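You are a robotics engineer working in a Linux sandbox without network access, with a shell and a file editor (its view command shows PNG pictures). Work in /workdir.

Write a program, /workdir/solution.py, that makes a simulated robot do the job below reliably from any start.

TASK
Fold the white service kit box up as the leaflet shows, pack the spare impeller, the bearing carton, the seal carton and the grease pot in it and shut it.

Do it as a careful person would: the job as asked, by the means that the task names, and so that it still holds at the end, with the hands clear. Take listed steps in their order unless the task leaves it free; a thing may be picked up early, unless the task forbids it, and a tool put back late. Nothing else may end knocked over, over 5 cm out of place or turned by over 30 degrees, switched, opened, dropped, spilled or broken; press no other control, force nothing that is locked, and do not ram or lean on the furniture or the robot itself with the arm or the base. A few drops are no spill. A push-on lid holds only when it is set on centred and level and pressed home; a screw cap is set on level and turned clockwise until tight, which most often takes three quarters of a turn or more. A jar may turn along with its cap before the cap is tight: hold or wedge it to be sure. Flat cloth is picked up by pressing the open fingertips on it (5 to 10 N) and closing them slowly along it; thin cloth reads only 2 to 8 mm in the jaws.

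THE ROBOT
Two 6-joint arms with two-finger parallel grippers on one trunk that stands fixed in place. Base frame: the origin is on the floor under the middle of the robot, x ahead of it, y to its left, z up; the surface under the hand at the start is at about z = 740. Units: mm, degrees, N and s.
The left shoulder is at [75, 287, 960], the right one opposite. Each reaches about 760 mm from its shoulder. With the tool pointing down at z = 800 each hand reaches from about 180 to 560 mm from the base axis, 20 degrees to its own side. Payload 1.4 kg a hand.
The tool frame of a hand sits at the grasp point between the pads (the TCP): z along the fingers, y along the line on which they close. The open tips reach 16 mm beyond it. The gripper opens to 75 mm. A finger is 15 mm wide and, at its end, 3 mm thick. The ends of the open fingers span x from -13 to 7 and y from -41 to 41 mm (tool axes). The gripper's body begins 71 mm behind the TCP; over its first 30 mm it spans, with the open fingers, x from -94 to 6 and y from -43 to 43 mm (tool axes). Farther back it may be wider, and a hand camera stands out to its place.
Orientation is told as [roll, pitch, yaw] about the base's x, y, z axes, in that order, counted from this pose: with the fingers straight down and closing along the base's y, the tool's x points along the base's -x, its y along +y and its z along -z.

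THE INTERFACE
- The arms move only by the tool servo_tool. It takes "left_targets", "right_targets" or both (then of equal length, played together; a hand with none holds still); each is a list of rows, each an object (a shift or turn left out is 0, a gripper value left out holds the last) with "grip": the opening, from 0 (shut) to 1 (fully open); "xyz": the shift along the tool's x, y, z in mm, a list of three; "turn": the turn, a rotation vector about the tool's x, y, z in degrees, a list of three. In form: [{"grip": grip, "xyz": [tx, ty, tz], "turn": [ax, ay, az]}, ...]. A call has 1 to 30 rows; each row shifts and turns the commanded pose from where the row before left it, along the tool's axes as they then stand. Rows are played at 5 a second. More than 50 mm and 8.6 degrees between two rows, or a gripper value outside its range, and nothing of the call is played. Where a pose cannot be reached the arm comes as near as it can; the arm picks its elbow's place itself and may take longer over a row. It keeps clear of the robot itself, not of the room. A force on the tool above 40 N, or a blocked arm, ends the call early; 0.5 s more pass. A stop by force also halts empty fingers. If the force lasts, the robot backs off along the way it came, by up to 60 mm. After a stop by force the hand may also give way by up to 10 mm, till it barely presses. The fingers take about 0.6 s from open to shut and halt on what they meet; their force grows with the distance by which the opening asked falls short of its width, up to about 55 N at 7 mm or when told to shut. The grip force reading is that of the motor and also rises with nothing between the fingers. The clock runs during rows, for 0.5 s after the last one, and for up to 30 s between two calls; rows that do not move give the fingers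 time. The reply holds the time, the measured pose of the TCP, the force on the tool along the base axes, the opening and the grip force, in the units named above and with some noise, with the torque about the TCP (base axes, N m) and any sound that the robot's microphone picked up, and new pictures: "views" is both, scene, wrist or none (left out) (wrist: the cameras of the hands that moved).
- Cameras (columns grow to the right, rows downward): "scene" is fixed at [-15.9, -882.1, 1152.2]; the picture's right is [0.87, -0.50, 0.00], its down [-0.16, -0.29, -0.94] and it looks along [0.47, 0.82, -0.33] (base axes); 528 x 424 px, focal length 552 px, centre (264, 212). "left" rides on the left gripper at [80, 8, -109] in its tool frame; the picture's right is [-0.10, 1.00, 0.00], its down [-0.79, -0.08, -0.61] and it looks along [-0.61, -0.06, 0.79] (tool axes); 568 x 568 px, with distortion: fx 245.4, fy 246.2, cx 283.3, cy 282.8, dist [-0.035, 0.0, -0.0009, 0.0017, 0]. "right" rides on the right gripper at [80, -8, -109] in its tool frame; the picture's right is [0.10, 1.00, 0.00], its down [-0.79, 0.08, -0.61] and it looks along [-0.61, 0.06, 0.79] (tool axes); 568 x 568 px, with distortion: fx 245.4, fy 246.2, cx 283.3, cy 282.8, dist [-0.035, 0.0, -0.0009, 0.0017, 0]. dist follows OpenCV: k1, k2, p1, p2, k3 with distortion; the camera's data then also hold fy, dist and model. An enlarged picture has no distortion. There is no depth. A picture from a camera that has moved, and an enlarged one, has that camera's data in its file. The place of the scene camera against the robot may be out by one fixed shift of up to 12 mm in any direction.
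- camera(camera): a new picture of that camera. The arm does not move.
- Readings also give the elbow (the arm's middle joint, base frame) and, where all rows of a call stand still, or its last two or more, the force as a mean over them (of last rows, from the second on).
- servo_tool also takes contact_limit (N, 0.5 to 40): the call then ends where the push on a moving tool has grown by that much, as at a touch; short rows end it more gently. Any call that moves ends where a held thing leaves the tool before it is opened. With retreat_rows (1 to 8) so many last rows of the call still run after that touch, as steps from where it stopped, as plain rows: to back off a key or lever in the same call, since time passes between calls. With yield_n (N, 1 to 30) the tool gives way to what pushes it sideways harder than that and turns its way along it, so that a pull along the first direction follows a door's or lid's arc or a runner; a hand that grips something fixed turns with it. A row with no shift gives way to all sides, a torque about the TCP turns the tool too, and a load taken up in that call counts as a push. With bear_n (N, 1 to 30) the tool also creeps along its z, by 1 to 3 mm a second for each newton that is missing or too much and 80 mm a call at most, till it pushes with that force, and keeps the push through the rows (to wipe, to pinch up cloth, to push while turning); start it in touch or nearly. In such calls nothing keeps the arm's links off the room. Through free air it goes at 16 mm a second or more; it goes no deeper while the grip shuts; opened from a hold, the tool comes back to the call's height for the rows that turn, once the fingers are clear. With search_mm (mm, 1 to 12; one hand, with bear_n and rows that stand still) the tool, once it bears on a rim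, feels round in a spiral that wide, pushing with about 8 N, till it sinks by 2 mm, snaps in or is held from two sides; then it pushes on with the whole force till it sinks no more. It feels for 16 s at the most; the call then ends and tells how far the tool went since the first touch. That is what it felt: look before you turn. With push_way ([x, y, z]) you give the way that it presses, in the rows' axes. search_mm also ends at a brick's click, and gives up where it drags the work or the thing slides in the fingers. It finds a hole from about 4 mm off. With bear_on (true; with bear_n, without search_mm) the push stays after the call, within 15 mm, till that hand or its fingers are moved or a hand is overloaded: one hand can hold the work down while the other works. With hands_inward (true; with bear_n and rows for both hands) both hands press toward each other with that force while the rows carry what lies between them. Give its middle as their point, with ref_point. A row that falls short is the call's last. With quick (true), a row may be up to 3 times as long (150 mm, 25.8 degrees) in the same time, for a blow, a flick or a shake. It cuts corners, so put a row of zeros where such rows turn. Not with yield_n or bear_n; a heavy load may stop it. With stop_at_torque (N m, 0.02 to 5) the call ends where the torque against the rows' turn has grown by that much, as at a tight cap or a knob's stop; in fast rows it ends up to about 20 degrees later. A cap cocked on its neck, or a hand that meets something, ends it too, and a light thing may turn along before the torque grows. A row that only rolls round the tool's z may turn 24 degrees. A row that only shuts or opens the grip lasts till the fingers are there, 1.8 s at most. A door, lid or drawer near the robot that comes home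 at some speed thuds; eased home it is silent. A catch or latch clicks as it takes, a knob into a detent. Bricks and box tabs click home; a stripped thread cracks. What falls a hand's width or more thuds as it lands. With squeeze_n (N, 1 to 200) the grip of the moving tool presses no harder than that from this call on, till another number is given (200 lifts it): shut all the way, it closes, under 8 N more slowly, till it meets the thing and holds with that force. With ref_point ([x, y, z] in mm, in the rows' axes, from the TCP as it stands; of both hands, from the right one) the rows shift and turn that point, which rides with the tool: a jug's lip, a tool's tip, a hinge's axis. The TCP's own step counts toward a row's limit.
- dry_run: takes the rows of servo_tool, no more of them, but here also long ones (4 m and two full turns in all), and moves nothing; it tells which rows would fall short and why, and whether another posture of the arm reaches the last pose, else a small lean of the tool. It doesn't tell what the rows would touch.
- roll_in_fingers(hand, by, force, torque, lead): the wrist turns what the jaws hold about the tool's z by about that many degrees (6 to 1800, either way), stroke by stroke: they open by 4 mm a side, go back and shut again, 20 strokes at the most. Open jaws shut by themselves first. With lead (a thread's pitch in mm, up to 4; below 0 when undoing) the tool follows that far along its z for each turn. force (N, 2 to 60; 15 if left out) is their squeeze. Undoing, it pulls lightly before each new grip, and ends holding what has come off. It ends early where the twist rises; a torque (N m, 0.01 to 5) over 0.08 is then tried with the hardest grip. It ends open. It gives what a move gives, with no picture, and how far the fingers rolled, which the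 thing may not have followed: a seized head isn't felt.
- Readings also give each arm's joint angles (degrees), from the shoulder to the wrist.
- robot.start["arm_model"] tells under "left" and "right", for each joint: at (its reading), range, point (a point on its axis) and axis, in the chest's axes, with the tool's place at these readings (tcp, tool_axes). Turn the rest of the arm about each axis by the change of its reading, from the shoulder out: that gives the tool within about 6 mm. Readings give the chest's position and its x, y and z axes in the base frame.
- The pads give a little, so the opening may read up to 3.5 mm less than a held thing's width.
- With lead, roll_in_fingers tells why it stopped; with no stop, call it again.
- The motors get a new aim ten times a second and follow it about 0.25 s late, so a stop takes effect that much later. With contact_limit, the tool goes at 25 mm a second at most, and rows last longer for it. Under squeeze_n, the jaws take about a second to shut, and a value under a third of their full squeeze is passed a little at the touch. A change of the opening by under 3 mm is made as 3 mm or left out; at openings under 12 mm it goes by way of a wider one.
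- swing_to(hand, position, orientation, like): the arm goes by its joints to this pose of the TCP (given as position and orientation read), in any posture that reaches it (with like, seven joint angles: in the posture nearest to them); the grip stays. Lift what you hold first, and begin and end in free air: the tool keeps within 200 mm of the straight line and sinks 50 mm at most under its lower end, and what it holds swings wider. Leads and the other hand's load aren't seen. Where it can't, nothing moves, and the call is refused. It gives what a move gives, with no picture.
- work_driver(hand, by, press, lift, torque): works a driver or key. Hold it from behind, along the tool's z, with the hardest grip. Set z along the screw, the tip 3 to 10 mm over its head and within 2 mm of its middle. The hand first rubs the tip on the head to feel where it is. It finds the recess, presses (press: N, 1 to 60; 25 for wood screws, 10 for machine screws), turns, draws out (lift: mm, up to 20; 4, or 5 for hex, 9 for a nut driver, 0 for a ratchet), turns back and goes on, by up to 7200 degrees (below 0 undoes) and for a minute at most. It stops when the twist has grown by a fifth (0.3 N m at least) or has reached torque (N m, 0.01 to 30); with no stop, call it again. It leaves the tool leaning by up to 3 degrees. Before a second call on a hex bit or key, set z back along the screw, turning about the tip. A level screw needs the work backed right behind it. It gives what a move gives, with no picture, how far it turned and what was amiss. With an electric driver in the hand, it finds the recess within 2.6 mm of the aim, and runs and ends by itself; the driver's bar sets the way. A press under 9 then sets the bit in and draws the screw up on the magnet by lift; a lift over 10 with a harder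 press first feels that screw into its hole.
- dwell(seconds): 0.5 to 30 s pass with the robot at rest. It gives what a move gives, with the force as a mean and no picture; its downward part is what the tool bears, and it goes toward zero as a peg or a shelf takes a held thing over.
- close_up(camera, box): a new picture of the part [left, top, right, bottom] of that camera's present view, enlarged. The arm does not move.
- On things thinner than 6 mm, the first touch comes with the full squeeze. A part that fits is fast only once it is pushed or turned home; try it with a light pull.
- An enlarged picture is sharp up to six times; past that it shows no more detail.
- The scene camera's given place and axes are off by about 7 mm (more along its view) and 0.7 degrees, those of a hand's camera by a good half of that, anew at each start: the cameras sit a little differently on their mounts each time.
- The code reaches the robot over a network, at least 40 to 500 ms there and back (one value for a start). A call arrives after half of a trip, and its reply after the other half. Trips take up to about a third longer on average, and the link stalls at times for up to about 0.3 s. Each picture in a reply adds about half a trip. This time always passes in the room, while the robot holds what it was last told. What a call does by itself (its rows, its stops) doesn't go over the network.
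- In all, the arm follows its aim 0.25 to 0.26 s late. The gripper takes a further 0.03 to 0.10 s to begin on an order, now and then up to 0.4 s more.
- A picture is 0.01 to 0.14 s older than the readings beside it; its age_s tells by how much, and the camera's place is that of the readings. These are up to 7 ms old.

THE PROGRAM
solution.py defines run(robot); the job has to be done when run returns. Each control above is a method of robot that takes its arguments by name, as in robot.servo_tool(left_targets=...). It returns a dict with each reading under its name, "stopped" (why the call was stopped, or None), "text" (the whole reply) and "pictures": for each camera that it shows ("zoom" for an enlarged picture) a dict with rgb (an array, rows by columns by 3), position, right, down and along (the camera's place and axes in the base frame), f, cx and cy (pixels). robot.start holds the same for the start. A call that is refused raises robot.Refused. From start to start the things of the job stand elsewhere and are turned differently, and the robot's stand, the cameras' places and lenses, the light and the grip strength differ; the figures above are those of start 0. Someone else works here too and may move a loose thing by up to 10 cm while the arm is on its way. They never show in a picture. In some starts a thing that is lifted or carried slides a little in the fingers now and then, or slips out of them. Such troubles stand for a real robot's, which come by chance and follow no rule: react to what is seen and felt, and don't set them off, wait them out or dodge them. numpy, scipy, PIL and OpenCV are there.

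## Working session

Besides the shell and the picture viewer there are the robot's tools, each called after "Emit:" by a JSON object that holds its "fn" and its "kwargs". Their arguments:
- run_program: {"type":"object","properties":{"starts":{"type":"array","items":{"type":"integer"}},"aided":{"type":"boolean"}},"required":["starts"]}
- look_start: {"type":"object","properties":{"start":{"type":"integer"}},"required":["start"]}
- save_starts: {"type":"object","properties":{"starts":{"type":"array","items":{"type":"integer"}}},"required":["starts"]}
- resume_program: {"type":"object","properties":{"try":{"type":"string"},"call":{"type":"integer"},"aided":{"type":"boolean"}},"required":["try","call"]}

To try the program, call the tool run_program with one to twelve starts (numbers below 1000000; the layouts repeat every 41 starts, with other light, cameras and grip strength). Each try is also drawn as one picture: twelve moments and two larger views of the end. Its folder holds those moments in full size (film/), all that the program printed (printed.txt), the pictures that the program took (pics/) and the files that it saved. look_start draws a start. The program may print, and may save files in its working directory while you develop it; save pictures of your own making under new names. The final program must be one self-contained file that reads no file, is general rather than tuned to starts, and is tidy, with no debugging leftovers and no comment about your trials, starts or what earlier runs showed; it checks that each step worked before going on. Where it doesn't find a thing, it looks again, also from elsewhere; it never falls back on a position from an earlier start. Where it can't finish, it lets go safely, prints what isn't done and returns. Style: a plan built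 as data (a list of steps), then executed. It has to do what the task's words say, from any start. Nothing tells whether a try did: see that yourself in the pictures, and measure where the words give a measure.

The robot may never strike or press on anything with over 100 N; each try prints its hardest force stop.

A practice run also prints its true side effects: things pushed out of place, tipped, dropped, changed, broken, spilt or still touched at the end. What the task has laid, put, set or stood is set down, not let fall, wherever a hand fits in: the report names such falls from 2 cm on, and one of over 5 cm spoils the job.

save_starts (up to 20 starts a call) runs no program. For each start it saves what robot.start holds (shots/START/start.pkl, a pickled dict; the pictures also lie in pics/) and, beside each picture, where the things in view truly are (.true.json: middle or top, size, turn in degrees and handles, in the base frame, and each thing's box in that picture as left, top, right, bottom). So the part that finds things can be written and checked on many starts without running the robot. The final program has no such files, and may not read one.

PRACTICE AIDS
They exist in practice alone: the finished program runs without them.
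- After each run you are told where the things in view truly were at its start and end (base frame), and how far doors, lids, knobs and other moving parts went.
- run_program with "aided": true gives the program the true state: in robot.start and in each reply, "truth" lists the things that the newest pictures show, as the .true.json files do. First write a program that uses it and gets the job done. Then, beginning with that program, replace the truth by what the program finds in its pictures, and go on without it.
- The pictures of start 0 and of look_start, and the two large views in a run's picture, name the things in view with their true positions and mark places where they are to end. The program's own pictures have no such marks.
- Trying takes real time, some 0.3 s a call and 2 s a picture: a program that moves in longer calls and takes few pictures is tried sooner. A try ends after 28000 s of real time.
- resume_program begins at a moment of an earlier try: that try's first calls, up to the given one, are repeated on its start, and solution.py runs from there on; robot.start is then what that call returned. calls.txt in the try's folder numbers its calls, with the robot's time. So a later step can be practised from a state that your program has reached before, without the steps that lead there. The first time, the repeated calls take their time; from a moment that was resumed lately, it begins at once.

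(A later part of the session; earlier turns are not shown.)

Emit:
{"fn": "run_program", "kwargs": {"starts": [91,92,93,94,95,96,97,98,99,100,101,102]}}

```text
start 91: the program ran to its end; ended at 1555 s after 682 calls; force stops 0; side effects: none; picture: runs/104_start91/film.png
truly, at the start (base frame, mm): white service kit box middle [279.0, 80.0, 741.0], turned 161.0 degrees; spare impeller middle [522.0, 451.0, 749.0], turned 126.0 degrees; white service kit box inside top [279.0, 79.0, 743.0], turned 161.0 degrees; bearing carton middle [293.0, 429.0, 748.0], turned 76.0 degrees; seal carton middle [506.0, -390.0, 749.0], turned -115.0 degrees; grease pot middle [458.0, -270.0, 749.0], turned -111.0 degrees; white service kit box wall top middle [325.0, 213.0, 741.0], turned to -0.0 degrees (shut 90.0, open 0.0); white service kit box inner wall middle [335.0, 240.0, 741.0], turned to -0.0 degrees (shut 90.0, open 0.0); white service kit box front wall middle [316.0, 186.0, 741.0], turned to -0.0 degrees (shut 90.0, open 0.0); white service kit box left back ear middle [358.0, -66.0, 741.0], turned to 0.0 degrees (shut 90.0, open 0.0); white service kit box left lid wing middle [312.0, -167.0, 741.0], turned to 0.0 degrees (shut 90.0, open 0.0); white service kit box back wall middle [242.0, -26.0, 741.0], turned to -0.0 degrees (shut 90.0, open 0.0); white service kit box lid middle [207.0, -127.0, 741.0], turned to -0.0 degrees (shut 90.0, open 0.0); white service kit box left front ear middle [431.0, 146.0, 741.0], turned to -0.0 degrees (shut 90.0, open 0.0); white service kit box right front ear middle [201.0, 226.0, 741.0], turned to -0.0 degrees (shut 90.0, open 0.0); white service kit box left side middle [394.0, 40.0, 741.0],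 turned to 0.0 degrees (shut 90.0, open 0.0)
truly, at the end (base frame, mm): white service kit box middle [382.0, 35.0, 741.0], turned -167.0 degrees; spare impeller middle [414.0, 74.0, 752.0], turned 108.0 degrees; white service kit box inside top [382.0, 33.0, 743.0], turned -167.0 degrees; bearing carton middle [327.0, 60.0, 751.0], turned -76.0 degrees; seal carton middle [341.0, -9.0, 752.0], turned 13.0 degrees; grease pot middle [425.0, 12.0, 752.0], turned -128.0 degrees; white service kit box wall top middle [364.0, 116.0, 793.0], turned to 79.4 degrees (shut 90.0, open 0.0); white service kit box front wall middle [363.0, 120.0, 767.0], turned to 89.6 degrees (shut 90.0, open 0.0); white service kit box inner wall middle [364.0, 113.0, 769.0], turned to 100.0 degrees (shut 90.0, open 0.0); white service kit box lid flap middle [365.0, 108.0, 765.0], turned to 84.8 degrees (shut 90.0, open 0.0); white service kit box right back ear middle [334.0, -61.0, 767.0], turned to 89.8 degrees (shut 90.0, open 0.0); white service kit box lid middle [384.0, 28.0, 789.0], turned to 94.7 degrees (shut 90.0, open 0.0); white service kit box back wall middle [401.0, -51.0, 767.0], turned to 87.7 degrees (shut 90.0, open 0.0); white service kit box right side middle [288.0, 14.0, 767.0], turned to 89.7 degrees (shut 90.0, open 0.0); white service kit box right lid wing middle [293.0, 10.0, 769.0], turned to 89.4 degrees (shut 90.0, open 0.0); white service kit box left side middle [476.0, 56.0, 767.0], turned to 89.9 degrees (shut 90.0, open 0.0)
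truly, parts that move: white service kit box wall top turns from 90 (shut) to 0 (open) degrees: -0 at the start, -0.1 to 97 on the way, 79.4 at the end; white service kit box inner wall turns from 90 (shut) to 0 (open) degrees: -0 at the start, -0 to 113.2 on the way, 100 at the end; white service kit box front wall turns from 90 (shut) to 0 (open) degrees: -0 at the start, -0.1 to 90.6 on the way, 89.6 at the end; white service kit box left back ear turns from 90 (shut) to 0 (open) degrees: 0 at the start, -32.5 to 153.5 on the way, 89.5 at the end; white service kit box left lid wing turns from 90 (shut) to 0 (open) degrees: 0 at the start, -0.3 to 154.1 on the way, 89.7 at the end; white service kit box back wall turns from 90 (shut) to 0 (open) degrees: -0 at the start, -0.5 to 90.5 on the way, 87.7 at the end; white service kit box lid turns from 90 (shut) to 0 (open) degrees: -0 at the start, -0.8 to 94.7 on the way, 94.7 at the end; white service kit box left front ear turns from 90 (shut) to 0 (open) degrees: -0 at the start, -32.5 to 153.6 on the way, 89.6 at the end
The box is folded, packed and shut.

start 92: the program ran to its end; ended at 1397 s after 671 calls; force stops 0; side effects: none; picture: runs/104_start92/film.png
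truly, at the start (base frame, mm): white service kit box middle [537.0, 98.0, 741.0], turned -170.0 degrees; spare impeller middle [498.0, 389.0, 749.0], turned -104.0 degrees; white service kit box inside top [537.0, 96.0, 743.0], turned -170.0 degrees; bearing carton middle [607.0, 359.0, 748.0], turned 131.0 degrees; seal carton middle [410.0, -271.0, 749.0], turned 172.0 degrees; grease pot middle [481.0, -371.0, 749.0], turned -26.0 degrees; white service kit box right front ear middle [397.0, 188.0, 741.0], turned to -0.0 degrees (shut 90.0, open 0.0); white service kit box right side middle [416.0, 77.0, 741.0], turned to 0.0 degrees (shut 90.0, open 0.0); white service kit box right back ear middle [436.0, -33.0, 741.0], turned to 0.0 degrees (shut 90.0, open 0.0); white service kit box right lid wing middle [464.0, -140.0, 741.0], turned to 0.0 degrees (shut 90.0, open 0.0); white service kit box front wall middle [518.0, 209.0, 741.0], turned to -0.0 degrees (shut 90.0, open 0.0); white service kit box wall top middle [513.0, 237.0, 741.0], turned to -0.0 degrees (shut 90.0, open 0.0); white service kit box inner wall middle [508.0, 265.0, 741.0], turned to -0.0 degrees (shut 90.0, open 0.0); white service kit box back wall middle [556.0, -13.0, 741.0], turned to -0.0 degrees (shut 90.0, open 0.0); white service kit box lid middle [574.0, -118.0, 741.0], turned to 0.0 degrees (shut 90.0, open 0.0); white service kit box left front ear middle [638.0, 230.0, 741.0], turned to -0.0 degrees (shut 90.0, open 0.0)
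truly, at the end (base frame, mm): white service kit box middle [377.0, 37.0, 741.0], turned -169.0 degrees; white service kit box wall top middle [361.0, 119.0, 793.0], turned to 78.5 degrees (shut 90.0, open 0.0); white service kit box front wall middle [360.0, 122.0, 767.0], turned to 89.6 degrees (shut 90.0, open 0.0); white service kit box inner wall middle [361.0, 115.0, 769.0], turned to 100.6 degrees (shut 90.0, open 0.0); white service kit box right back ear middle [327.0, -58.0, 767.0], turned to 89.7 degrees (shut 90.0, open 0.0); white service kit box lid middle [379.0, 30.0, 789.0], turned to 94.7 degrees (shut 90.0, open 0.0); white service kit box back wall middle [394.0, -49.0, 767.0], turned to 87.7 degrees (shut 90.0, open 0.0); white service kit box right side middle [282.0, 18.0, 767.0], turned to 89.7 degrees (shut 90.0, open 0.0); white service kit box right lid wing middle [288.0, 15.0, 769.0], turned to 89.3 degrees (shut 90.0, open 0.0); white service kit box left side middle [472.0, 56.0, 767.0], turned to 89.7 degrees (shut 90.0, open 0.0)
truly, parts that move: white service kit box right front ear turns from 90 (shut) to 0 (open) degrees: -0 at the start, -24.8 to 154.5 on the way, 89.9 at the end; white service kit box right side turns from 90 (shut) to 0 (open) degrees: 0 at the start, 0 to 145.2 on the way, 89.7 at the end; white service kit box right back ear turns from 90 (shut) to 0 (open) degrees: 0 at the start, -24.8 to 154.6 on the way, 89.7 at the end; white service kit box right lid wing turns from 90 (shut) to 0 (open) degrees: 0 at the start, 0 to 153.4 on the way, 89.3 at the end; white service kit box front wall turns from 90 (shut) to 0 (open) degrees: -0 at the start, -0.1 to 90.6 on the way, 89.6 at the end; white service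 kit box wall top turns from 90 (shut) to 0 (open) degrees: -0 at the start, -0.2 to 97.4 on the way, 78.5 at the end; white service kit box inner wall turns from 90 (shut) to 0 (open) degrees: -0 at the start, -0 to 112 on the way, 100.6 at the end; white service kit box back wall turns from 90 (shut) to 0 (open) degrees: -0 at the start, -0.2 to 90.5 on the way, 87.7 at the end
The box is folded, packed and shut.

start 93: the program ran to its end; ended at 1661 s after 758 calls; force stops 0; side effects: none; picture: runs/104_start93/film.png
truly, at the start (base frame, mm): white service kit box middle [368.0, -59.0, 741.0], turned 167.0 degrees; spare impeller middle [573.0, 204.0, 749.0], turned -109.0 degrees; white service kit box inside top [367.0, -60.0, 743.0], turned 167.0 degrees; bearing carton middle [398.0, 228.0, 748.0], turned 168.0 degrees; seal carton middle [252.0, -504.0, 749.0], turned -125.0 degrees; grease pot middle [454.0, -420.0, 749.0], turned -11.0 degrees; white service kit box right front ear middle [273.0, 78.0, 741.0], turned to -0.0 degrees (shut 90.0, open 0.0); white service kit box right side middle [249.0, -32.0, 741.0], turned to 0.0 degrees (shut 90.0, open 0.0); white service kit box front wall middle [392.0, 51.0, 741.0], turned to -0.0 degrees (shut 90.0, open 0.0); white service kit box wall top middle [399.0, 79.0, 741.0], turned to -0.0 degrees (shut 90.0, open 0.0); white service kit box inner wall middle [405.0, 107.0, 741.0], turned to -0.0 degrees (shut 90.0, open 0.0); white service kit box lid middle [320.0, -273.0, 741.0], turned to 0.0 degrees (shut 90.0, open 0.0); white service kit box back wall middle [343.0, -168.0, 741.0], turned to -0.0 degrees (shut 90.0, open 0.0); white service kit box right back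 ear middle [224.0, -141.0, 741.0], turned to 0.0 degrees (shut 90.0, open 0.0); white service kit box right lid wing middle [210.0, -252.0, 741.0], turned to 0.0 degrees (shut 90.0, open 0.0); white service kit box left lid wing middle [428.0, -300.0, 741.0], turned to 0.0 degrees (shut 90.0, open 0.0)
truly, at the end (base frame, mm): white service kit box middle [385.0, 37.0, 741.0], turned -175.0 degrees; spare impeller middle [418.0, 72.0, 752.0], turned 139.0 degrees; white service kit box inside top [385.0, 35.0, 743.0], turned -175.0 degrees; bearing carton middle [331.0, 70.0, 751.0], turned -175.0 degrees; seal carton middle [338.0, 6.0, 752.0], turned -87.0 degrees; white service kit box wall top middle [379.0, 120.0, 793.0], turned to 80.3 degrees (shut 90.0, open 0.0); white service kit box front wall middle [378.0, 123.0, 767.0], turned to 89.5 degrees (shut 90.0, open 0.0); white service kit box inner wall middle [379.0, 116.0, 769.0], turned to 98.8 degrees (shut 90.0, open 0.0); white service kit box lid flap middle [379.0, 112.0, 768.0], turned to 86.1 degrees (shut 90.0, open 0.0); white service kit box right back ear middle [324.0, -52.0, 767.0], turned to 89.6 degrees (shut 90.0, open 0.0); white service kit box back wall middle [392.0, -51.0, 767.0], turned to 87.6 degrees (shut 90.0, open 0.0); white service kit box right side middle [289.0, 29.0, 767.0], turned to 89.4 degrees (shut 90.0, open 0.0); white service kit box right lid wing middle [294.0, 25.0, 771.0], turned to 89.1 degrees (shut 90.0, open 0.0); white service kit box lid middle [386.0, 30.0, 791.0], turned to 93.6 degrees (shut 90.0, open 0.0); white service kit box left back ear middle [460.0, -41.0, 767.0], turned to 89.5 degrees (shut 90.0, open 0.0); white service kit box left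 lid wing middle [478.0, 40.0, 771.0], turned to 89.2 degrees (shut 90.0, open 0.0)
truly, parts that move: white service kit box right front ear turns from 90 (shut) to 0 (open) degrees: -0 at the start, -22.4 to 154.6 on the way, 89.6 at the end; white service kit box right side turns from 90 (shut) to 0 (open) degrees: 0 at the start, 0 to 144.3 on the way, 89.4 at the end; white service kit box front wall turns from 90 (shut) to 0 (open) degrees: -0 at the start, -0.1 to 90.5 on the way, 89.5 at the end; white service kit box wall top turns from 90 (shut) to 0 (open) degrees: -0 at the start, -0.1 to 97.6 on the way, 80.3 at the end; white service kit box inner wall turns from 90 (shut) to 0 (open) degrees: -0 at the start, -0 to 112.2 on the way, 98.8 at the end; white service kit box lid turns from 90 (shut) to 0 (open) degrees: 0 at the start, -0.8 to 93.6 on the way, 93.6 at the end; white service kit box back wall turns from 90 (shut) to 0 (open) degrees: -0 at the start, -0.5 to 90.5 on the way, 87.6 at the end; white service kit box right back ear turns from 90 (shut) to 0 (open) degrees: 0 at the start, -22.3 to 154.2 on the way, 89.6 at the end
lift the right side: stopped in row 5 (right hand): the held thing left the tool; the commanded pose is now the measured one
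The box is folded, packed and shut.

start 94: the program ran to its end; ended at 1385 s after 672 calls; force stops 0; side effects: none; picture: runs/104_start94/film.png
truly, at the start (base frame, mm): white service kit box middle [493.0, 14.0, 741.0], turned 175.0 degrees; spare impeller middle [663.0, 334.0, 749.0], turned -111.0 degrees; white service kit box inside top [493.0, 13.0, 743.0], turned 175.0 degrees; bearing carton middle [490.0, 362.0, 748.0], turned 89.0 degrees; seal carton middle [587.0, -373.0, 749.0], turned 68.0 degrees; grease pot middle [706.0, -292.0, 749.0], turned -3.0 degrees; white service kit box right front ear middle [380.0, 136.0, 741.0], turned to -0.0 degrees (shut 90.0, open 0.0); white service kit box right side middle [371.0, 24.0, 741.0], turned to 0.0 degrees (shut 90.0, open 0.0); white service kit box front wall middle [502.0, 126.0, 741.0], turned to -0.0 degrees (shut 90.0, open 0.0); white service kit box wall top middle [504.0, 155.0, 741.0], turned to -0.0 degrees (shut 90.0, open 0.0); white service kit box inner wall middle [506.0, 183.0, 741.0], turned to -0.0 degrees (shut 90.0, open 0.0); white service kit box right back ear middle [362.0, -87.0, 741.0], turned to 0.0 degrees (shut 90.0, open 0.0); white service kit box back wall middle [484.0, -98.0, 741.0], turned to -0.0 degrees (shut 90.0, open 0.0); white service kit box lid flap middle [467.0, -306.0, 741.0], turned to 0.0 degrees (shut 90.0, open 0.0); white service kit box left front ear middle [623.0, 117.0, 741.0], turned to -0.0 degrees (shut 90.0, open 0.0); white service kit box right lid wing middle [363.0, -199.0, 741.0], turned to 0.0 degrees (shut 90.0, open 0.0)
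truly, at the end (base frame, mm): white service kit box middle [384.0, 35.0, 741.0], turned -168.0 degrees; spare impeller middle [414.0, 85.0, 752.0], turned 21.0 degrees; white service kit box inside top [385.0, 34.0, 743.0], turned -168.0 degrees; bearing carton middle [330.0, 60.0, 751.0], turned 14.0 degrees; grease pot middle [340.0, -1.0, 752.0], turned 40.0 degrees; white service kit box wall top middle [367.0, 117.0, 793.0], turned to 78.3 degrees (shut 90.0, open 0.0); white service kit box front wall middle [366.0, 120.0, 767.0], turned to 89.6 degrees (shut 90.0, open 0.0); white service kit box inner wall middle [368.0, 113.0, 769.0], turned to 100.8 degrees (shut 90.0, open 0.0); white service kit box lid flap middle [369.0, 109.0, 765.0], turned to 85.0 degrees (shut 90.0, open 0.0); white service kit box right back ear middle [335.0, -60.0, 767.0], turned to 89.5 degrees (shut 90.0, open 0.0); white service kit box lid middle [386.0, 28.0, 789.0], turned to 94.7 degrees (shut 90.0, open 0.0); white service kit box back wall middle [402.0, -50.0, 767.0], turned to 87.6 degrees (shut 90.0, open 0.0); white service kit box right side middle [290.0, 15.0, 767.0], turned to 89.7 degrees (shut 90.0, open 0.0); white service kit box right lid wing middle [295.0, 12.0, 769.0], turned to 88.7 degrees (shut 90.0, open 0.0); white service kit box left side middle [479.0, 56.0, 767.0], turned to 90.0 degrees (shut 90.0, open 0.0); white service kit box left lid wing middle [476.0, 50.0, 769.0], turned to 88.7 degrees (shut 90.0, open 0.0)
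truly, parts that move: white service kit box right front ear turns from 90 (shut) to 0 (open) degrees: -0 at the start, -20 to 154.5 on the way, 89.6 at the end; white service kit box right side turns from 90 (shut) to 0 (open) degrees: 0 at the start, 0 to 143.4 on the way, 89.7 at the end; white service kit box front wall turns from 90 (shut) to 0 (open) degrees: -0 at the start, -0.1 to 90.6 on the way, 89.6 at the end; white service kit box wall top turns from 90 (shut) to 0 (open) degrees: -0 at the start, -0.3 to 97.2 on the way, 78.3 at the end; white service kit box inner wall turns from 90 (shut) to 0 (open) degrees: -0 at the start, -0 to 113.1 on the way, 100.8 at the end; white service kit box right back ear turns from 90 (shut) to 0 (open) degrees: 0 at the start, -20 to 154.6 on the way, 89.5 at the end; white service kit box back wall turns from 90 (shut) to 0 (open) degrees: -0 at the start, -1 to 90.5 on the way, 87.6 at the end; white service kit box lid flap turns from 90 (shut) to 0 (open) degrees: 0 at the start, -16.9 to 98.5 on the way, 85 at the end
The box is folded, packed and shut.

start 95: the program ran to its end; ended at 1711 s after 708 calls; force stops 0; side effects: none; picture: runs/104_start95/film.png
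truly, at the start (base frame, mm): white service kit box middle [442.0, -117.0, 741.0], turned 173.0 degrees; spare impeller middle [489.0, 325.0, 749.0], turned -179.0 degrees; white service kit box inside top [442.0, -118.0, 743.0], turned 173.0 degrees; bearing carton middle [645.0, 295.0, 748.0], turned -127.0 degrees; seal carton middle [534.0, -567.0, 749.0], turned 35.0 degrees; grease pot middle [685.0, -310.0, 749.0], turned -161.0 degrees; white service kit box lid flap middle [404.0, -436.0, 741.0], turned to 0.0 degrees (shut 90.0, open 0.0); white service kit box right lid wing middle [305.0, -325.0, 741.0], turned to 0.0 degrees (shut 90.0, open 0.0); white service kit box lid middle [416.0, -334.0, 741.0], turned to 0.0 degrees (shut 90.0, open 0.0); white service kit box right back ear middle [308.0, -213.0, 741.0], turned to 0.0 degrees (shut 90.0, open 0.0); white service kit box left lid wing middle [527.0, -351.0, 741.0], turned to 0.0 degrees (shut 90.0, open 0.0); white service kit box back wall middle [429.0, -228.0, 741.0], turned to -0.0 degrees (shut 90.0, open 0.0)
truly, at the end (base frame, mm): white service kit box middle [390.0, 35.0, 741.0], turned -169.0 degrees; spare impeller middle [421.0, 77.0, 752.0], turned -19.0 degrees; white service kit box inside top [390.0, 33.0, 743.0], turned -169.0 degrees; bearing carton middle [336.0, 68.0, 751.0], turned -169.0 degrees; grease pot middle [347.0, -5.0, 752.0], turned -34.0 degrees; white service kit box wall top middle [374.0, 117.0, 793.0], turned to 79.2 degrees (shut 90.0, open 0.0); white service kit box front wall middle [374.0, 120.0, 767.0], turned to 89.6 degrees (shut 90.0, open 0.0); white service kit box inner wall middle [375.0, 113.0, 769.0], turned to 99.9 degrees (shut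 90.0, open 0.0); white service kit box lid flap middle [376.0, 109.0, 765.0], turned to 85.1 degrees (shut 90.0, open 0.0); white service kit box right back ear middle [338.0, -59.0, 767.0], turned to 89.5 degrees (shut 90.0, open 0.0); white service kit box lid middle [391.0, 28.0, 789.0], turned to 94.7 degrees (shut 90.0, open 0.0); white service kit box back wall middle [406.0, -51.0, 767.0], turned to 87.6 degrees (shut 90.0, open 0.0); white service kit box right side middle [295.0, 17.0, 767.0], turned to 90.1 degrees (shut 90.0, open 0.0); white service kit box right lid wing middle [299.0, 14.0, 769.0], turned to 88.4 degrees (shut 90.0, open 0.0); white service kit box left side middle [485.0, 53.0, 767.0], turned to 89.7 degrees (shut 90.0, open 0.0); white service kit box left lid wing middle [481.0, 47.0, 769.0], turned to 89.1 degrees (shut 90.0, open 0.0)
truly, parts that move: white service kit box lid flap turns from 90 (shut) to 0 (open) degrees: 0 at the start, -20.4 to 99.2 on the way, 85.1 at the end; white service kit box right lid wing turns from 90 (shut) to 0 (open) degrees: 0 at the start, 0 to 152.2 on the way, 88.4 at the end; white service kit box lid turns from 90 (shut) to 0 (open) degrees: 0 at the start, -1.4 to 94.7 on the way, 94.7 at the end; white service kit box right back ear turns from 90 (shut) to 0 (open) degrees: 0 at the start, -23.5 to 154.8 on the way, 89.5 at the end; white service kit box left lid wing turns from 90 (shut) to 0 (open) degrees: 0 at the start, 0 to 153.6 on the way, 89.1 at the end; white service kit box back wall turns from 90 (shut) to 0 (open) degrees: -0 at the start, -1.1 to 90.5 on the way, 87.6 at the end; white service kit box inner wall turns from 90 (shut) to 0 (open) degrees: -0 at the start, -0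 to 113.5 on the way, 99.9 at the end; white service kit box wall top turns from 90 (shut) to 0 (open) degrees: -0 at the start, -0.1 to 97.3 on the way, 79.2 at the end
lift the back wall: a move fell short
pack the seal carton: the right arm can't reach [ 538. -562.  768.]
The box is folded, packed and shut.

start 96: the program ran to its end; ended at 1491 s after 705 calls; force stops 0; side effects: none; picture: runs/104_start96/film.png
truly, at the start (base frame, mm): white service kit box middle [460.0, 13.0, 741.0], turned -169.0 degrees; spare impeller middle [481.0, 412.0, 749.0], turned -16.0 degrees; white service kit box inside top [461.0, 11.0, 743.0], turned -169.0 degrees; bearing carton middle [620.0, 283.0, 748.0], turned -97.0 degrees; seal carton middle [593.0, -372.0, 749.0], turned 50.0 degrees; grease pot middle [341.0, -362.0, 749.0], turned 20.0 degrees; white service kit box right back ear middle [363.0, -121.0, 741.0], turned to 0.0 degrees (shut 90.0, open 0.0); white service kit box right lid wing middle [394.0, -227.0, 741.0], turned to 0.0 degrees (shut 90.0, open 0.0); white service kit box right side middle [341.0, -11.0, 741.0], turned to 0.0 degrees (shut 90.0, open 0.0); white service kit box back wall middle [483.0, -97.0, 741.0], turned to -0.0 degrees (shut 90.0, open 0.0); white service kit box lid middle [503.0, -202.0, 741.0], turned to 0.0 degrees (shut 90.0, open 0.0); white service kit box right front ear middle [319.0, 99.0, 741.0], turned to -0.0 degrees (shut 90.0, open 0.0); white service kit box lid flap middle [524.0, -303.0, 741.0], turned to 0.0 degrees (shut 90.0, open 0.0); white service kit box front wall middle [438.0, 123.0, 741.0], turned to -0.0 degrees (shut 90.0, open 0.0); white service kit box left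 back ear middle [602.0, -73.0, 741.0], turned to 0.0 degrees (shut 90.0, open 0.0); white service kit box left lid wing middle [614.0, -184.0, 741.0], turned to 0.0 degrees (shut 90.0, open 0.0)
truly, at the end (base frame, mm): white service kit box middle [385.0, 37.0, 741.0], turned -169.0 degrees; spare impeller middle [417.0, 80.0, 752.0], turned -63.0 degrees; white service kit box inside top [386.0, 35.0, 743.0], turned -169.0 degrees; bearing carton middle [333.0, 70.0, 751.0], turned -168.0 degrees; white service kit box wall top middle [369.0, 119.0, 793.0], turned to 86.7 degrees (shut 90.0, open 0.0); white service kit box front wall middle [369.0, 122.0, 767.0], turned to 89.4 degrees (shut 90.0, open 0.0); white service kit box inner wall middle [370.0, 115.0, 768.0], turned to 92.5 degrees (shut 90.0, open 0.0); white service kit box lid flap middle [371.0, 111.0, 766.0], turned to 85.4 degrees (shut 90.0, open 0.0); white service kit box right back ear middle [334.0, -58.0, 767.0], turned to 89.6 degrees (shut 90.0, open 0.0); white service kit box lid middle [387.0, 30.0, 790.0], turned to 94.4 degrees (shut 90.0, open 0.0); white service kit box back wall middle [402.0, -49.0, 767.0], turned to 87.6 degrees (shut 90.0, open 0.0); white service kit box right side middle [290.0, 18.0, 767.0], turned to 89.6 degrees (shut 90.0, open 0.0); white service kit box right lid wing middle [295.0, 15.0, 770.0], turned to 88.6 degrees (shut 90.0, open 0.0); white service kit box left side middle [480.0, 55.0, 767.0], turned to 89.8 degrees (shut 90.0, open 0.0); white service kit box left lid wing middle [477.0, 50.0, 770.0], turned to 89.5 degrees (shut 90.0, open 0.0); white service kit box left back ear middle [468.0, -32.0, 767.0], turned to 89.5 degrees (shut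 90.0, open 0.0)
truly, parts that move: white service kit box right back ear turns from 90 (shut) to 0 (open) degrees: 0 at the start, -27.9 to 155.9 on the way, 89.6 at the end; white service kit box right lid wing turns from 90 (shut) to 0 (open) degrees: 0 at the start, 0 to 152.3 on the way, 88.6 at the end; white service kit box right side turns from 90 (shut) to 0 (open) degrees: 0 at the start, 0 to 146.7 on the way, 89.6 at the end; white service kit box back wall turns from 90 (shut) to 0 (open) degrees: -0 at the start, -1.4 to 90.5 on the way, 87.6 at the end; white service kit box lid turns from 90 (shut) to 0 (open) degrees: 0 at the start, -0.6 to 94.4 on the way, 94.4 at the end; white service kit box right front ear turns from 90 (shut) to 0 (open) degrees: -0 at the start, -27.9 to 154.4 on the way, 89.6 at the end; white service kit box lid flap turns from 90 (shut) to 0 (open) degrees: 0 at the start, -23.5 to 99.7 on the way, 85.4 at the end; white service kit box front wall turns from 90 (shut) to 0 (open) degrees: -0 at the start, -0.1 to 90.5 on the way, 89.4 at the end
The box is folded, packed and shut.

start 97: the program ran to its end; ended at 1810 s after 752 calls; force stops 0; side effects: none; picture: runs/104_start97/film.png
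truly, at the start (base frame, mm): white service kit box middle [496.0, 25.0, 741.0], turned 146.0 degrees; spare impeller middle [652.0, 462.0, 749.0], turned -2.0 degrees; white service kit box inside top [495.0, 24.0, 743.0], turned 146.0 degrees; bearing carton middle [376.0, 387.0, 748.0], turned -82.0 degrees; seal carton middle [672.0, -128.0, 749.0], turned 15.0 degrees; grease pot middle [551.0, -245.0, 749.0], turned -65.0 degrees; white service kit box right lid wing middle [279.0, -98.0, 741.0], turned to 0.0 degrees (shut 90.0, open 0.0); white service kit box right back ear middle [332.0, 0.0, 741.0], turned to 0.0 degrees (shut 90.0, open 0.0); white service kit box lid middle [374.0, -157.0, 741.0], turned to 0.0 degrees (shut 90.0, open 0.0); white service kit box back wall middle [433.0, -68.0, 741.0], turned to -0.0 degrees (shut 90.0, open 0.0); white service kit box right front ear middle [457.0, 187.0, 741.0], turned to -0.0 degrees (shut 90.0, open 0.0); white service kit box right side middle [394.0, 93.0, 741.0], turned to 0.0 degrees (shut 90.0, open 0.0); white service kit box lid flap middle [317.0, -242.0, 741.0], turned to 0.0 degrees (shut 90.0, open 0.0); white service kit box left lid wing middle [465.0, -222.0, 741.0], turned to 0.0 degrees (shut 90.0, open 0.0); white service kit box left back ear middle [535.0, -135.0, 741.0], turned to 0.0 degrees (shut 90.0, open 0.0); white service kit box front wall middle [558.0, 119.0, 741.0], turned to -0.0 degrees (shut 90.0, open 0.0)
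truly, at the end (base frame, mm): white service kit box middle [392.0, 33.0, 741.0], turned -169.0 degrees; spare impeller middle [423.0, 78.0, 752.0], turned 99.0 degrees; white service kit box inside top [392.0, 31.0, 743.0], turned -169.0 degrees; bearing carton middle [334.0, 63.0, 751.0], turned 102.0 degrees; white service kit box wall top middle [376.0, 115.0, 793.0], turned to 80.3 degrees (shut 90.0, open 0.0); white service kit box front wall middle [375.0, 118.0, 767.0], turned to 89.5 degrees (shut 90.0, open 0.0); white service kit box inner wall middle [377.0, 111.0, 769.0], turned to 98.9 degrees (shut 90.0, open 0.0); white service kit box lid flap middle [377.0, 107.0, 765.0], turned to 85.0 degrees (shut 90.0, open 0.0); white service kit box right back ear middle [341.0, -62.0, 767.0], turned to 89.8 degrees (shut 90.0, open 0.0); white service kit box lid middle [393.0, 26.0, 789.0], turned to 94.7 degrees (shut 90.0, open 0.0); white service kit box back wall middle [409.0, -53.0, 767.0], turned to 87.7 degrees (shut 90.0, open 0.0); white service kit box right side middle [297.0, 14.0, 767.0], turned to 89.7 degrees (shut 90.0, open 0.0); white service kit box right lid wing middle [302.0, 11.0, 769.0], turned to 89.5 degrees (shut 90.0, open 0.0); white service kit box left side middle [487.0, 51.0, 767.0], turned to 89.7 degrees (shut 90.0, open 0.0); white service kit box left lid wing middle [483.0, 46.0, 769.0], turned to 89.5 degrees (shut 90.0, open 0.0); white service kit box left back ear middle [475.0, -36.0, 767.0], turned to 89.5 degrees (shut 90.0, open 0.0)
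truly, parts that move: white service kit box right lid wing turns from 90 (shut) to 0 (open) degrees: 0 at the start, 0 to 153.6 on the way, 89.5 at the end; white service kit box right back ear turns from 90 (shut) to 0 (open) degrees: 0 at the start, -27.9 to 154.8 on the way, 89.8 at the end; white service kit box lid turns from 90 (shut) to 0 (open) degrees: 0 at the start, -0.6 to 94.7 on the way, 94.7 at the end; white service kit box back wall turns from 90 (shut) to 0 (open) degrees: -0 at the start, -0.5 to 90.5 on the way, 87.7 at the end; white service kit box right front ear turns from 90 (shut) to 0 (open) degrees: -0 at the start, -27.9 to 154.3 on the way, 89.6 at the end; white service kit box right side turns from 90 (shut) to 0 (open) degrees: 0 at the start, 0 to 146.8 on the way, 89.7 at the end; white service kit box lid flap turns from 90 (shut) to 0 (open) degrees: 0 at the start, -16.2 to 98.7 on the way, 85 at the end; white service kit box left lid wing turns from 90 (shut) to 0 (open) degrees: 0 at the start, 0 to 153.7 on the way, 89.5 at the end
The box is folded, packed and shut.

start 98: the program ran to its end; ended at 1564 s after 697 calls; force stops 0; side effects: none; picture: runs/104_start98/film.png
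truly, at the start (base frame, mm): white service kit box middle [463.0, 71.0, 741.0], turned -169.0 degrees; spare impeller middle [576.0, 346.0, 749.0], turned 127.0 degrees; white service kit box inside top [463.0, 69.0, 743.0], turned -169.0 degrees; bearing carton middle [442.0, 455.0, 748.0], turned 38.0 degrees; seal carton middle [660.0, -323.0, 749.0], turned 91.0 degrees; grease pot middle [690.0, -157.0, 749.0], turned 4.0 degrees; white service kit box lid flap middle [523.0, -246.0, 741.0], turned to 0.0 degrees (shut 90.0, open 0.0); white service kit box right lid wing middle [394.0, -169.0, 741.0], turned to 0.0 degrees (shut 90.0, open 0.0); white service kit box inner wall middle [431.0, 237.0, 741.0], turned to -0.0 degrees (shut 90.0, open 0.0); white service kit box lid middle [504.0, -145.0, 741.0], turned to 0.0 degrees (shut 90.0, open 0.0); white service kit box wall top middle [437.0, 209.0, 741.0], turned to -0.0 degrees (shut 90.0, open 0.0)
truly, at the end (base frame, mm): white service kit box middle [390.0, 33.0, 741.0], turned -174.0 degrees; spare impeller middle [427.0, 80.0, 752.0], turned -44.0 degrees; white service kit box inside top [391.0, 32.0, 743.0], turned -174.0 degrees; bearing carton middle [338.0, 66.0, 751.0], turned -83.0 degrees; seal carton middle [436.0, 3.0, 752.0], turned -174.0 degrees; grease pot middle [345.0, -4.0, 752.0], turned 79.0 degrees; white service kit box wall top middle [382.0, 117.0, 793.0], turned to 79.5 degrees (shut 90.0, open 0.0); white service kit box front wall middle [382.0, 120.0, 767.0], turned to 89.6 degrees (shut 90.0, open 0.0); white service kit box inner wall middle [382.0, 113.0, 769.0], turned to 99.8 degrees (shut 90.0, open 0.0); white service kit box lid flap middle [383.0,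 108.0, 765.0], turned to 84.8 degrees (shut 90.0, open 0.0); white service kit box right back ear middle [331.0, -56.0, 767.0], turned to 89.7 degrees (shut 90.0, open 0.0); white service kit box back wall middle [399.0, -54.0, 767.0], turned to 87.7 degrees (shut 90.0, open 0.0); white service kit box right side middle [294.0, 24.0, 767.0], turned to 89.7 degrees (shut 90.0, open 0.0); white service kit box lid middle [391.0, 26.0, 789.0], turned to 94.7 degrees (shut 90.0, open 0.0); white service kit box right lid wing middle [299.0, 20.0, 769.0], turned to 89.2 degrees (shut 90.0, open 0.0); white service kit box left back ear middle [467.0, -43.0, 767.0], turned to 89.5 degrees (shut 90.0, open 0.0)
truly, parts that move: white service kit box lid flap turns from 90 (shut) to 0 (open) degrees: 0 at the start, -17 to 98.7 on the way, 84.8 at the end; white service kit box right lid wing turns from 90 (shut) to 0 (open) degrees: 0 at the start, 0 to 153.1 on the way, 89.2 at the end; white service kit box inner wall turns from 90 (shut) to 0 (open) degrees: -0 at the start, -0 to 113.2 on the way, 99.8 at the end; white service kit box lid turns from 90 (shut) to 0 (open) degrees: 0 at the start, -0.6 to 94.7 on the way, 94.7 at the end; white service kit box wall top turns from 90 (shut) to 0 (open) degrees: -0 at the start, -0.3 to 97.3 on the way, 79.5 at the end; white service kit box front wall turns from 90 (shut) to 0 (open) degrees: -0 at the start, -0.1 to 90.6 on the way, 89.6 at the end; white service kit box right front ear turns from 90 (shut) to 0 (open) degrees: -0 at the start, -19.1 to 154.2 on the way, 89.6 at the end; white service kit box left front ear turns from 90 (shut) to 0 (open) degrees: -0 at the start, -27.9 to 154.2 on the way, 89.6 at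 the end
lift the right side: stopped in row 6 (right hand): the held thing left the tool; the commanded pose is now the measured one
pack the seal carton: stopped in row 6 (right hand): the held thing left the tool; the commanded pose is now the measured one
The box is folded, packed and shut.

start 99: the program ran to its end; ended at 1550 s after 684 calls; force stops 0; side effects: none; picture: runs/104_start99/film.png
truly, at the start (base frame, mm): white service kit box middle [495.0, 155.0, 741.0], turned 165.0 degrees; spare impeller middle [669.0, 475.0, 749.0], turned -169.0 degrees; white service kit box inside top [495.0, 153.0, 743.0], turned 165.0 degrees; bearing carton middle [460.0, 466.0, 748.0], turned 136.0 degrees; seal carton middle [783.0, -176.0, 749.0], turned -128.0 degrees; grease pot middle [404.0, -334.0, 749.0], turned 105.0 degrees; white service kit box right lid wing middle [329.0, -31.0, 741.0], turned to 0.0 degrees (shut 90.0, open 0.0); white service kit box right back ear middle [348.0, 79.0, 741.0], turned to 0.0 degrees (shut 90.0, open 0.0); white service kit box right side middle [377.0, 187.0, 741.0], turned to 0.0 degrees (shut 90.0, open 0.0); white service kit box lid middle [438.0, -57.0, 741.0], turned to 0.0 degrees (shut 90.0, open 0.0); white service kit box lid flap middle [411.0, -156.0, 741.0], turned to 0.0 degrees (shut 90.0, open 0.0); white service kit box right front ear middle [407.0, 296.0, 741.0], turned to -0.0 degrees (shut 90.0, open 0.0); white service kit box back wall middle [466.0, 47.0, 741.0], turned to -0.0 degrees (shut 90.0, open 0.0); white service kit box front wall middle [525.0, 263.0, 741.0], turned to -0.0 degrees (shut 90.0, open 0.0); white service kit box wall top middle [532.0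, 291.0, 741.0], turned to -0.0 degrees (shut 90.0, open 0.0); white service kit box inner wall middle [539.0, 319.0, 741.0], turned to -0.0 degrees (shut 90.0, open 0.0)
truly, at the end (base frame, mm): white service kit box middle [387.0, 35.0, 741.0], turned -168.0 degrees; white service kit box wall top middle [369.0, 117.0, 793.0], turned to 82.1 degrees (shut 90.0, open 0.0); white service kit box front wall middle [369.0, 120.0, 767.0], turned to 89.5 degrees (shut 90.0, open 0.0); white service kit box inner wall middle [370.0, 113.0, 768.0], turned to 97.0 degrees (shut 90.0, open 0.0); white service kit box lid flap middle [371.0, 109.0, 765.0], turned to 85.1 degrees (shut 90.0, open 0.0); white service kit box right back ear middle [338.0, -61.0, 767.0], turned to 89.7 degrees (shut 90.0, open 0.0); white service kit box lid middle [388.0, 28.0, 789.0], turned to 94.7 degrees (shut 90.0, open 0.0); white service kit box back wall middle [405.0, -51.0, 767.0], turned to 87.7 degrees (shut 90.0, open 0.0); white service kit box right side middle [292.0, 15.0, 767.0], turned to 89.7 degrees (shut 90.0, open 0.0); white service kit box right lid wing middle [297.0, 11.0, 769.0], turned to 89.2 degrees (shut 90.0, open 0.0); white service kit box left side middle [481.0, 55.0, 767.0], turned to 90.2 degrees (shut 90.0, open 0.0); white service kit box left lid wing middle [478.0, 50.0, 769.0], turned to 89.1 degrees (shut 90.0, open 0.0)
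truly, parts that move: white service kit box right lid wing turns from 90 (shut) to 0 (open) degrees: 0 at the start, 0 to 153 on the way, 89.2 at the end; white service kit box right back ear turns from 90 (shut) to 0 (open) degrees: 0 at the start, -22.2 to 154.7 on the way, 89.7 at the end; white service kit box right side turns from 90 (shut) to 0 (open) degrees: 0 at the start, 0 to 144.2 on the way, 89.7 at the end; white service kit box lid turns from 90 (shut) to 0 (open) degrees: 0 at the start, -0.9 to 94.7 on the way, 94.7 at the end; white service kit box lid flap turns from 90 (shut) to 0 (open) degrees: 0 at the start, -18.7 to 98.4 on the way, 85.1 at the end; white service kit box right front ear turns from 90 (shut) to 0 (open) degrees: -0 at the start, -22.2 to 155 on the way, 89.9 at the end; white service kit box back wall turns from 90 (shut) to 0 (open) degrees: -0 at the start, -0.9 to 90.5 on the way, 87.7 at the end; white service kit box front wall turns from 90 (shut) to 0 (open) degrees: -0 at the start, -0.1 to 90.6 on the way, 89.5 at the end
The box is folded, packed and shut.

start 100: the program ran to its end; ended at 1544 s after 707 calls; force stops 0; side effects: none; picture: runs/104_start100/film.png
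truly, at the start (base frame, mm): white service kit box middle [482.0, 8.0, 741.0], turned -179.0 degrees; spare impeller middle [295.0, 215.0, 749.0], turned 144.0 degrees; white service kit box inside top [482.0, 6.0, 743.0], turned -179.0 degrees; bearing carton middle [502.0, 305.0, 748.0], turned -162.0 degrees; seal carton middle [605.0, -459.0, 749.0], turned -13.0 degrees; grease pot middle [475.0, -528.0, 749.0], turned -150.0 degrees; white service kit box right lid wing middle [375.0, -217.0, 741.0], turned to 0.0 degrees (shut 90.0, open 0.0); white service kit box right back ear middle [363.0, -107.0, 741.0], turned to 0.0 degrees (shut 90.0, open 0.0); white service kit box lid middle [487.0, -212.0, 741.0], turned to 0.0 degrees (shut 90.0, open 0.0); white service kit box lid flap middle [489.0, -314.0, 741.0], turned to 0.0 degrees (shut 90.0, open 0.0); white service kit box back wall middle [485.0, -105.0, 741.0], turned to -0.0 degrees (shut 90.0, open 0.0); white service kit box right front ear middle [357.0, 117.0, 741.0], turned to -0.0 degrees (shut 90.0, open 0.0); white service kit box right side middle [360.0, 5.0, 741.0], turned to 0.0 degrees (shut 90.0, open 0.0); white service kit box left lid wing middle [599.0, -212.0, 741.0], turned to 0.0 degrees (shut 90.0, open 0.0); white service kit box front wall middle [479.0, 120.0, 741.0], turned to -0.0 degrees (shut 90.0, open 0.0); white service kit box wall top middle [479.0, 149.0, 741.0], turned to -0.0 degrees (shut 90.0, open 0.0)
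truly, at the end (base frame, mm): white service kit box middle [399.0, 52.0, 741.0], turned -166.0 degrees; spare impeller middle [431.0, 96.0, 752.0], turned 127.0 degrees; white service kit box inside top [399.0, 50.0, 743.0], turned -166.0 degrees; bearing carton middle [346.0, 79.0, 751.0], turned 105.0 degrees; white service kit box wall top middle [379.0, 133.0, 793.0], turned to 79.9 degrees (shut 90.0, open 0.0); white service kit box front wall middle [378.0, 136.0, 767.0], turned to 89.5 degrees (shut 90.0, open 0.0); white service kit box inner wall middle [380.0, 130.0, 769.0], turned to 99.2 degrees (shut 90.0, open 0.0); white service kit box lid flap middle [381.0, 125.0, 766.0], turned to 85.7 degrees (shut 90.0, open 0.0); white service kit box right back ear middle [352.0, -45.0, 767.0], turned to 89.7 degrees (shut 90.0, open 0.0); white service kit box lid middle [400.0, 45.0, 790.0], turned to 94.1 degrees (shut 90.0, open 0.0); white service kit box right side middle [305.0, 29.0, 767.0], turned to 89.6 degrees (shut 90.0, open 0.0); white service kit box right lid wing middle [311.0, 26.0, 770.0], turned to 90.8 degrees (shut 90.0, open 0.0); white service kit box back wall middle [419.0, -33.0, 767.0], turned to 87.6 degrees (shut 90.0, open 0.0); white service kit box left lid wing middle [489.0, 70.0, 770.0], turned to 89.5 degrees (shut 90.0, open 0.0); white service kit box left side middle [493.0, 75.0, 767.0], turned to 90.1 degrees (shut 90.0, open 0.0); white service kit box left back ear middle [484.0, -13.0, 767.0], turned to 89.5 degrees (shut 90.0, open 0.0)
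truly, parts that move: white service kit box right lid wing turns from 90 (shut) to 0 (open) degrees: 0 at the start, 0 to 153.2 on the way, 90.8 at the end; white service kit box right back ear turns from 90 (shut) to 0 (open) degrees: 0 at the start, -25.1 to 154.9 on the way, 89.7 at the end; white service kit box lid turns from 90 (shut) to 0 (open) degrees: 0 at the start, -1 to 94.1 on the way, 94.1 at the end; white service kit box lid flap turns from 90 (shut) to 0 (open) degrees: 0 at the start, -21.3 to 99.9 on the way, 85.7 at the end; white service kit box back wall turns from 90 (shut) to 0 (open) degrees: -0 at the start, -1 to 90.6 on the way, 87.6 at the end; white service kit box right front ear turns from 90 (shut) to 0 (open) degrees: -0 at the start, -25.1 to 154.7 on the way, 89.6 at the end; white service kit box right side turns from 90 (shut) to 0 (open) degrees: 0 at the start, 0 to 145.4 on the way, 89.6 at the end; white service kit box left lid wing turns from 90 (shut) to 0 (open) degrees: 0 at the start, 0 to 153.6 on the way, 89.5 at the end
The box is folded, packed and shut.

start 101: the program ran to its end; ended at 1509 s after 698 calls; force stops 0; side effects: none; picture: runs/104_start101/film.png
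truly, at the start (base frame, mm): white service kit box middle [507.0, 74.0, 741.0], turned -171.0 degrees; spare impeller middle [546.0, 373.0, 749.0], turned -80.0 degrees; white service kit box inside top [507.0, 73.0, 743.0], turned -171.0 degrees; seal carton middle [603.0, -396.0, 749.0], turned 13.0 degrees; grease pot middle [607.0, -314.0, 749.0], turned 91.0 degrees; white service kit box inner wall middle [481.0, 242.0, 741.0], turned to -0.0 degrees (shut 90.0, open 0.0); white service kit box lid flap middle [557.0, -244.0, 741.0], turned to 0.0 degrees (shut 90.0, open 0.0); white service kit box right lid wing middle [432.0, -163.0, 741.0], turned to 0.0 degrees (shut 90.0, open 0.0); white service kit box wall top middle [485.0, 214.0, 741.0], turned to -0.0 degrees (shut 90.0, open 0.0); white service kit box right front ear middle [369.0, 166.0, 741.0], turned to -0.0 degrees (shut 90.0, open 0.0); white service kit box front wall middle [490.0, 185.0, 741.0], turned to -0.0 degrees (shut 90.0, open 0.0)
truly, at the end (base frame, mm): white service kit box middle [401.0, 41.0, 741.0], turned -169.0 degrees; white service kit box wall top middle [385.0, 123.0, 793.0], turned to 82.0 degrees (shut 90.0, open 0.0); white service kit box front wall middle [384.0, 126.0, 767.0], turned to 89.5 degrees (shut 90.0, open 0.0); white service kit box inner wall middle [385.0, 119.0, 768.0], turned to 97.1 degrees (shut 90.0, open 0.0); white service kit box lid flap middle [386.0, 115.0, 766.0], turned to 85.6 degrees (shut 90.0, open 0.0); white service kit box right back ear middle [350.0, -54.0, 767.0], turned to 89.5 degrees (shut 90.0, open 0.0); white service kit box lid middle [402.0, 34.0, 790.0], turned to 94.2 degrees (shut 90.0, open 0.0); white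 service kit box back wall middle [417.0, -45.0, 767.0], turned to 87.6 degrees (shut 90.0, open 0.0); white service kit box right side middle [306.0, 23.0, 767.0], turned to 89.6 degrees (shut 90.0, open 0.0); white service kit box right lid wing middle [310.0, 19.0, 770.0], turned to 88.3 degrees (shut 90.0, open 0.0); white service kit box left side middle [495.0, 59.0, 767.0], turned to 89.8 degrees (shut 90.0, open 0.0)
truly, parts that move: white service kit box inner wall turns from 90 (shut) to 0 (open) degrees: -0 at the start, -0 to 111 on the way, 97.1 at the end; white service kit box lid flap turns from 90 (shut) to 0 (open) degrees: 0 at the start, -21.2 to 99.6 on the way, 85.6 at the end; white service kit box right lid wing turns from 90 (shut) to 0 (open) degrees: 0 at the start, 0 to 151.5 on the way, 88.3 at the end; white service kit box wall top turns from 90 (shut) to 0 (open) degrees: -0 at the start, -0.2 to 97.1 on the way, 82 at the end; white service kit box right front ear turns from 90 (shut) to 0 (open) degrees: -0 at the start, -13.2 to 154.9 on the way, 89.6 at the end; white service kit box front wall turns from 90 (shut) to 0 (open) degrees: -0 at the start, -0.1 to 90.9 on the way, 89.5 at the end; white service kit box left front ear turns from 90 (shut) to 0 (open) degrees: -0 at the start, -25 to 154.4 on the way, 89.6 at the end; white service kit box right side turns from 90 (shut) to 0 (open) degrees: 0 at the start, -0.1 to 140.9 on the way, 89.6 at the end
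fold the back wall up: the box is not where it was
pack the seal carton: the right arm can't reach [ 599. -404.  780.]
The box is folded, packed and shut.

start 102: the program ran to its end; ended at 1479 s after 703 calls; force stops 0; side effects: none; picture: runs/104_start102/film.png
truly, at the start (base frame, mm): white service kit box middle [311.0, -22.0, 741.0], turned -177.0 degrees; spare impeller middle [272.0, 350.0, 749.0], turned -12.0 degrees; white service kit box inside top [311.0, -24.0, 743.0], turned -177.0 degrees; bearing carton middle [393.0, 259.0, 748.0], turned 96.0 degrees; seal carton middle [593.0, -341.0, 749.0], turned -1.0 degrees; grease pot middle [295.0, -496.0, 749.0], turned -10.0 degrees; white service kit box front wall middle [305.0, 90.0, 741.0], turned to -0.0 degrees (shut 90.0, open 0.0); white service kit box wall top middle [303.0, 119.0, 741.0], turned to -0.0 degrees (shut 90.0, open 0.0); white service kit box inner wall middle [302.0, 147.0, 741.0], turned to -0.0 degrees (shut 90.0, open 0.0); white service kit box left front ear middle [427.0, 96.0, 741.0], turned to -0.0 degrees (shut 90.0, open 0.0); white service kit box right front ear middle [183.0, 83.0, 741.0], turned to -0.0 degrees (shut 90.0, open 0.0); white service kit box left side middle [433.0, -16.0, 741.0], turned to 0.0 degrees (shut 90.0, open 0.0); white service kit box right side middle [189.0, -29.0, 741.0], turned to 0.0 degrees (shut 90.0, open 0.0); white service kit box lid flap middle [328.0, -344.0, 741.0], turned to 0.0 degrees (shut 90.0, open 0.0); white service kit box back wall middle [317.0, -135.0, 741.0], turned to -0.0 degrees (shut 90.0, open 0.0); white service kit box left back ear middle [439.0, -128.0, 741.0], turned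 to 0.0 degrees (shut 90.0, open 0.0)
truly, at the end (base frame, mm): white service kit box middle [386.0, 41.0, 741.0], turned -175.0 degrees; spare impeller middle [424.0, 82.0, 752.0], turned -67.0 degrees; white service kit box inside top [386.0, 39.0, 743.0], turned -175.0 degrees; bearing carton middle [335.0, 76.0, 751.0], turned 96.0 degrees; white service kit box wall top middle [379.0, 124.0, 793.0], turned to 81.1 degrees (shut 90.0, open 0.0); white service kit box front wall middle [379.0, 128.0, 767.0], turned to 89.5 degrees (shut 90.0, open 0.0); white service kit box inner wall middle [380.0, 121.0, 768.0], turned to 98.0 degrees (shut 90.0, open 0.0); white service kit box lid flap middle [380.0, 116.0, 768.0], turned to 86.1 degrees (shut 90.0, open 0.0); white service kit box right back ear middle [325.0, -48.0, 767.0], turned to 89.6 degrees (shut 90.0, open 0.0); white service kit box right side middle [290.0, 33.0, 767.0], turned to 89.4 degrees (shut 90.0, open 0.0); white service kit box back wall middle [394.0, -46.0, 767.0], turned to 87.6 degrees (shut 90.0, open 0.0); white service kit box right lid wing middle [295.0, 29.0, 771.0], turned to 89.1 degrees (shut 90.0, open 0.0); white service kit box lid middle [387.0, 34.0, 791.0], turned to 93.6 degrees (shut 90.0, open 0.0); white service kit box left back ear middle [461.0, -36.0, 767.0], turned to 89.4 degrees (shut 90.0, open 0.0); white service kit box left lid wing middle [478.0, 44.0, 771.0], turned to 90.6 degrees (shut 90.0, open 0.0); white service kit box left side middle [483.0, 49.0, 767.0], turned to 89.7 degrees (shut 90.0, open 0.0)
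truly, parts that move: white service kit box front wall turns from 90 (shut) to 0 (open) degrees: -0 at the start, -0.1 to 90.5 on the way, 89.5 at the end; white service kit box wall top turns from 90 (shut) to 0 (open) degrees: -0 at the start, -0.4 to 97.3 on the way, 81.1 at the end; white service kit box inner wall turns from 90 (shut) to 0 (open) degrees: -0 at the start, -0.1 to 113 on the way, 98 at the end; white service kit box left front ear turns from 90 (shut) to 0 (open) degrees: -0 at the start, -34.7 to 154.3 on the way, 89.6 at the end; white service kit box right front ear turns from 90 (shut) to 0 (open) degrees: -0 at the start, -26.2 to 154.2 on the way, 89.6 at the end; white service kit box left side turns from 90 (shut) to 0 (open) degrees: 0 at the start, -0.1 to 148.4 on the way, 89.7 at the end; white service kit box right side turns from 90 (shut) to 0 (open) degrees: 0 at the start, 0 to 145.7 on the way, 89.4 at the end; white service kit box lid flap turns from 90 (shut) to 0 (open) degrees: 0 at the start, -17.2 to 99.1 on the way, 86.1 at the end
lift the back wall: a move fell short
pack the bearing carton: stopped in row 5 (left hand): the held thing left the tool; the commanded pose is now the measured one
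The box is folded, packed and shut.
```

```bash
cd /workdir; for d in runs/104_*; do echo "== $d"; cat $d/printed.txt | cut -c1-170; done
```

```text
== runs/104_start100
The box is folded, packed and shut.
== runs/104_start101
fold the back wall up: the box is not where it was
pack the seal carton: the right arm can't reach [ 599. -404.  780.]
The box is folded, packed and shut.
== runs/104_start102
lift the back wall: a move fell short
pack the bearing carton: stopped in row 5 (left hand): the held thing left the tool; the commanded pose is now the measured one
The box is folded, packed and shut.
== runs/104_start91
The box is folded, packed and shut.
== runs/104_start92
The box is folded, packed and shut.
== runs/104_start93
lift the right side: stopped in row 5 (right hand): the held thing left the tool; the commanded pose is now the measured one
The box is folded, packed and shut.
== runs/104_start94
The box is folded, packed and shut.
== runs/104_start95
lift the back wall: a move fell short
pack the seal carton: the right arm can't reach [ 538. -562.  768.]
The box is folded, packed and shut.
== runs/104_start96
The box is folded, packed and shut.
== runs/104_start97
The box is folded, packed and shut.
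== runs/104_start98
lift the right side: stopped in row 6 (right hand): the held thing left the tool; the commanded pose is now the measured one
pack the seal carton: stopped in row 6 (right hand): the held thing left the tool; the commanded pose is now the measured one
The box is folded, packed and shut.
== runs/104_start99
The box is folded, packed and shut.
```

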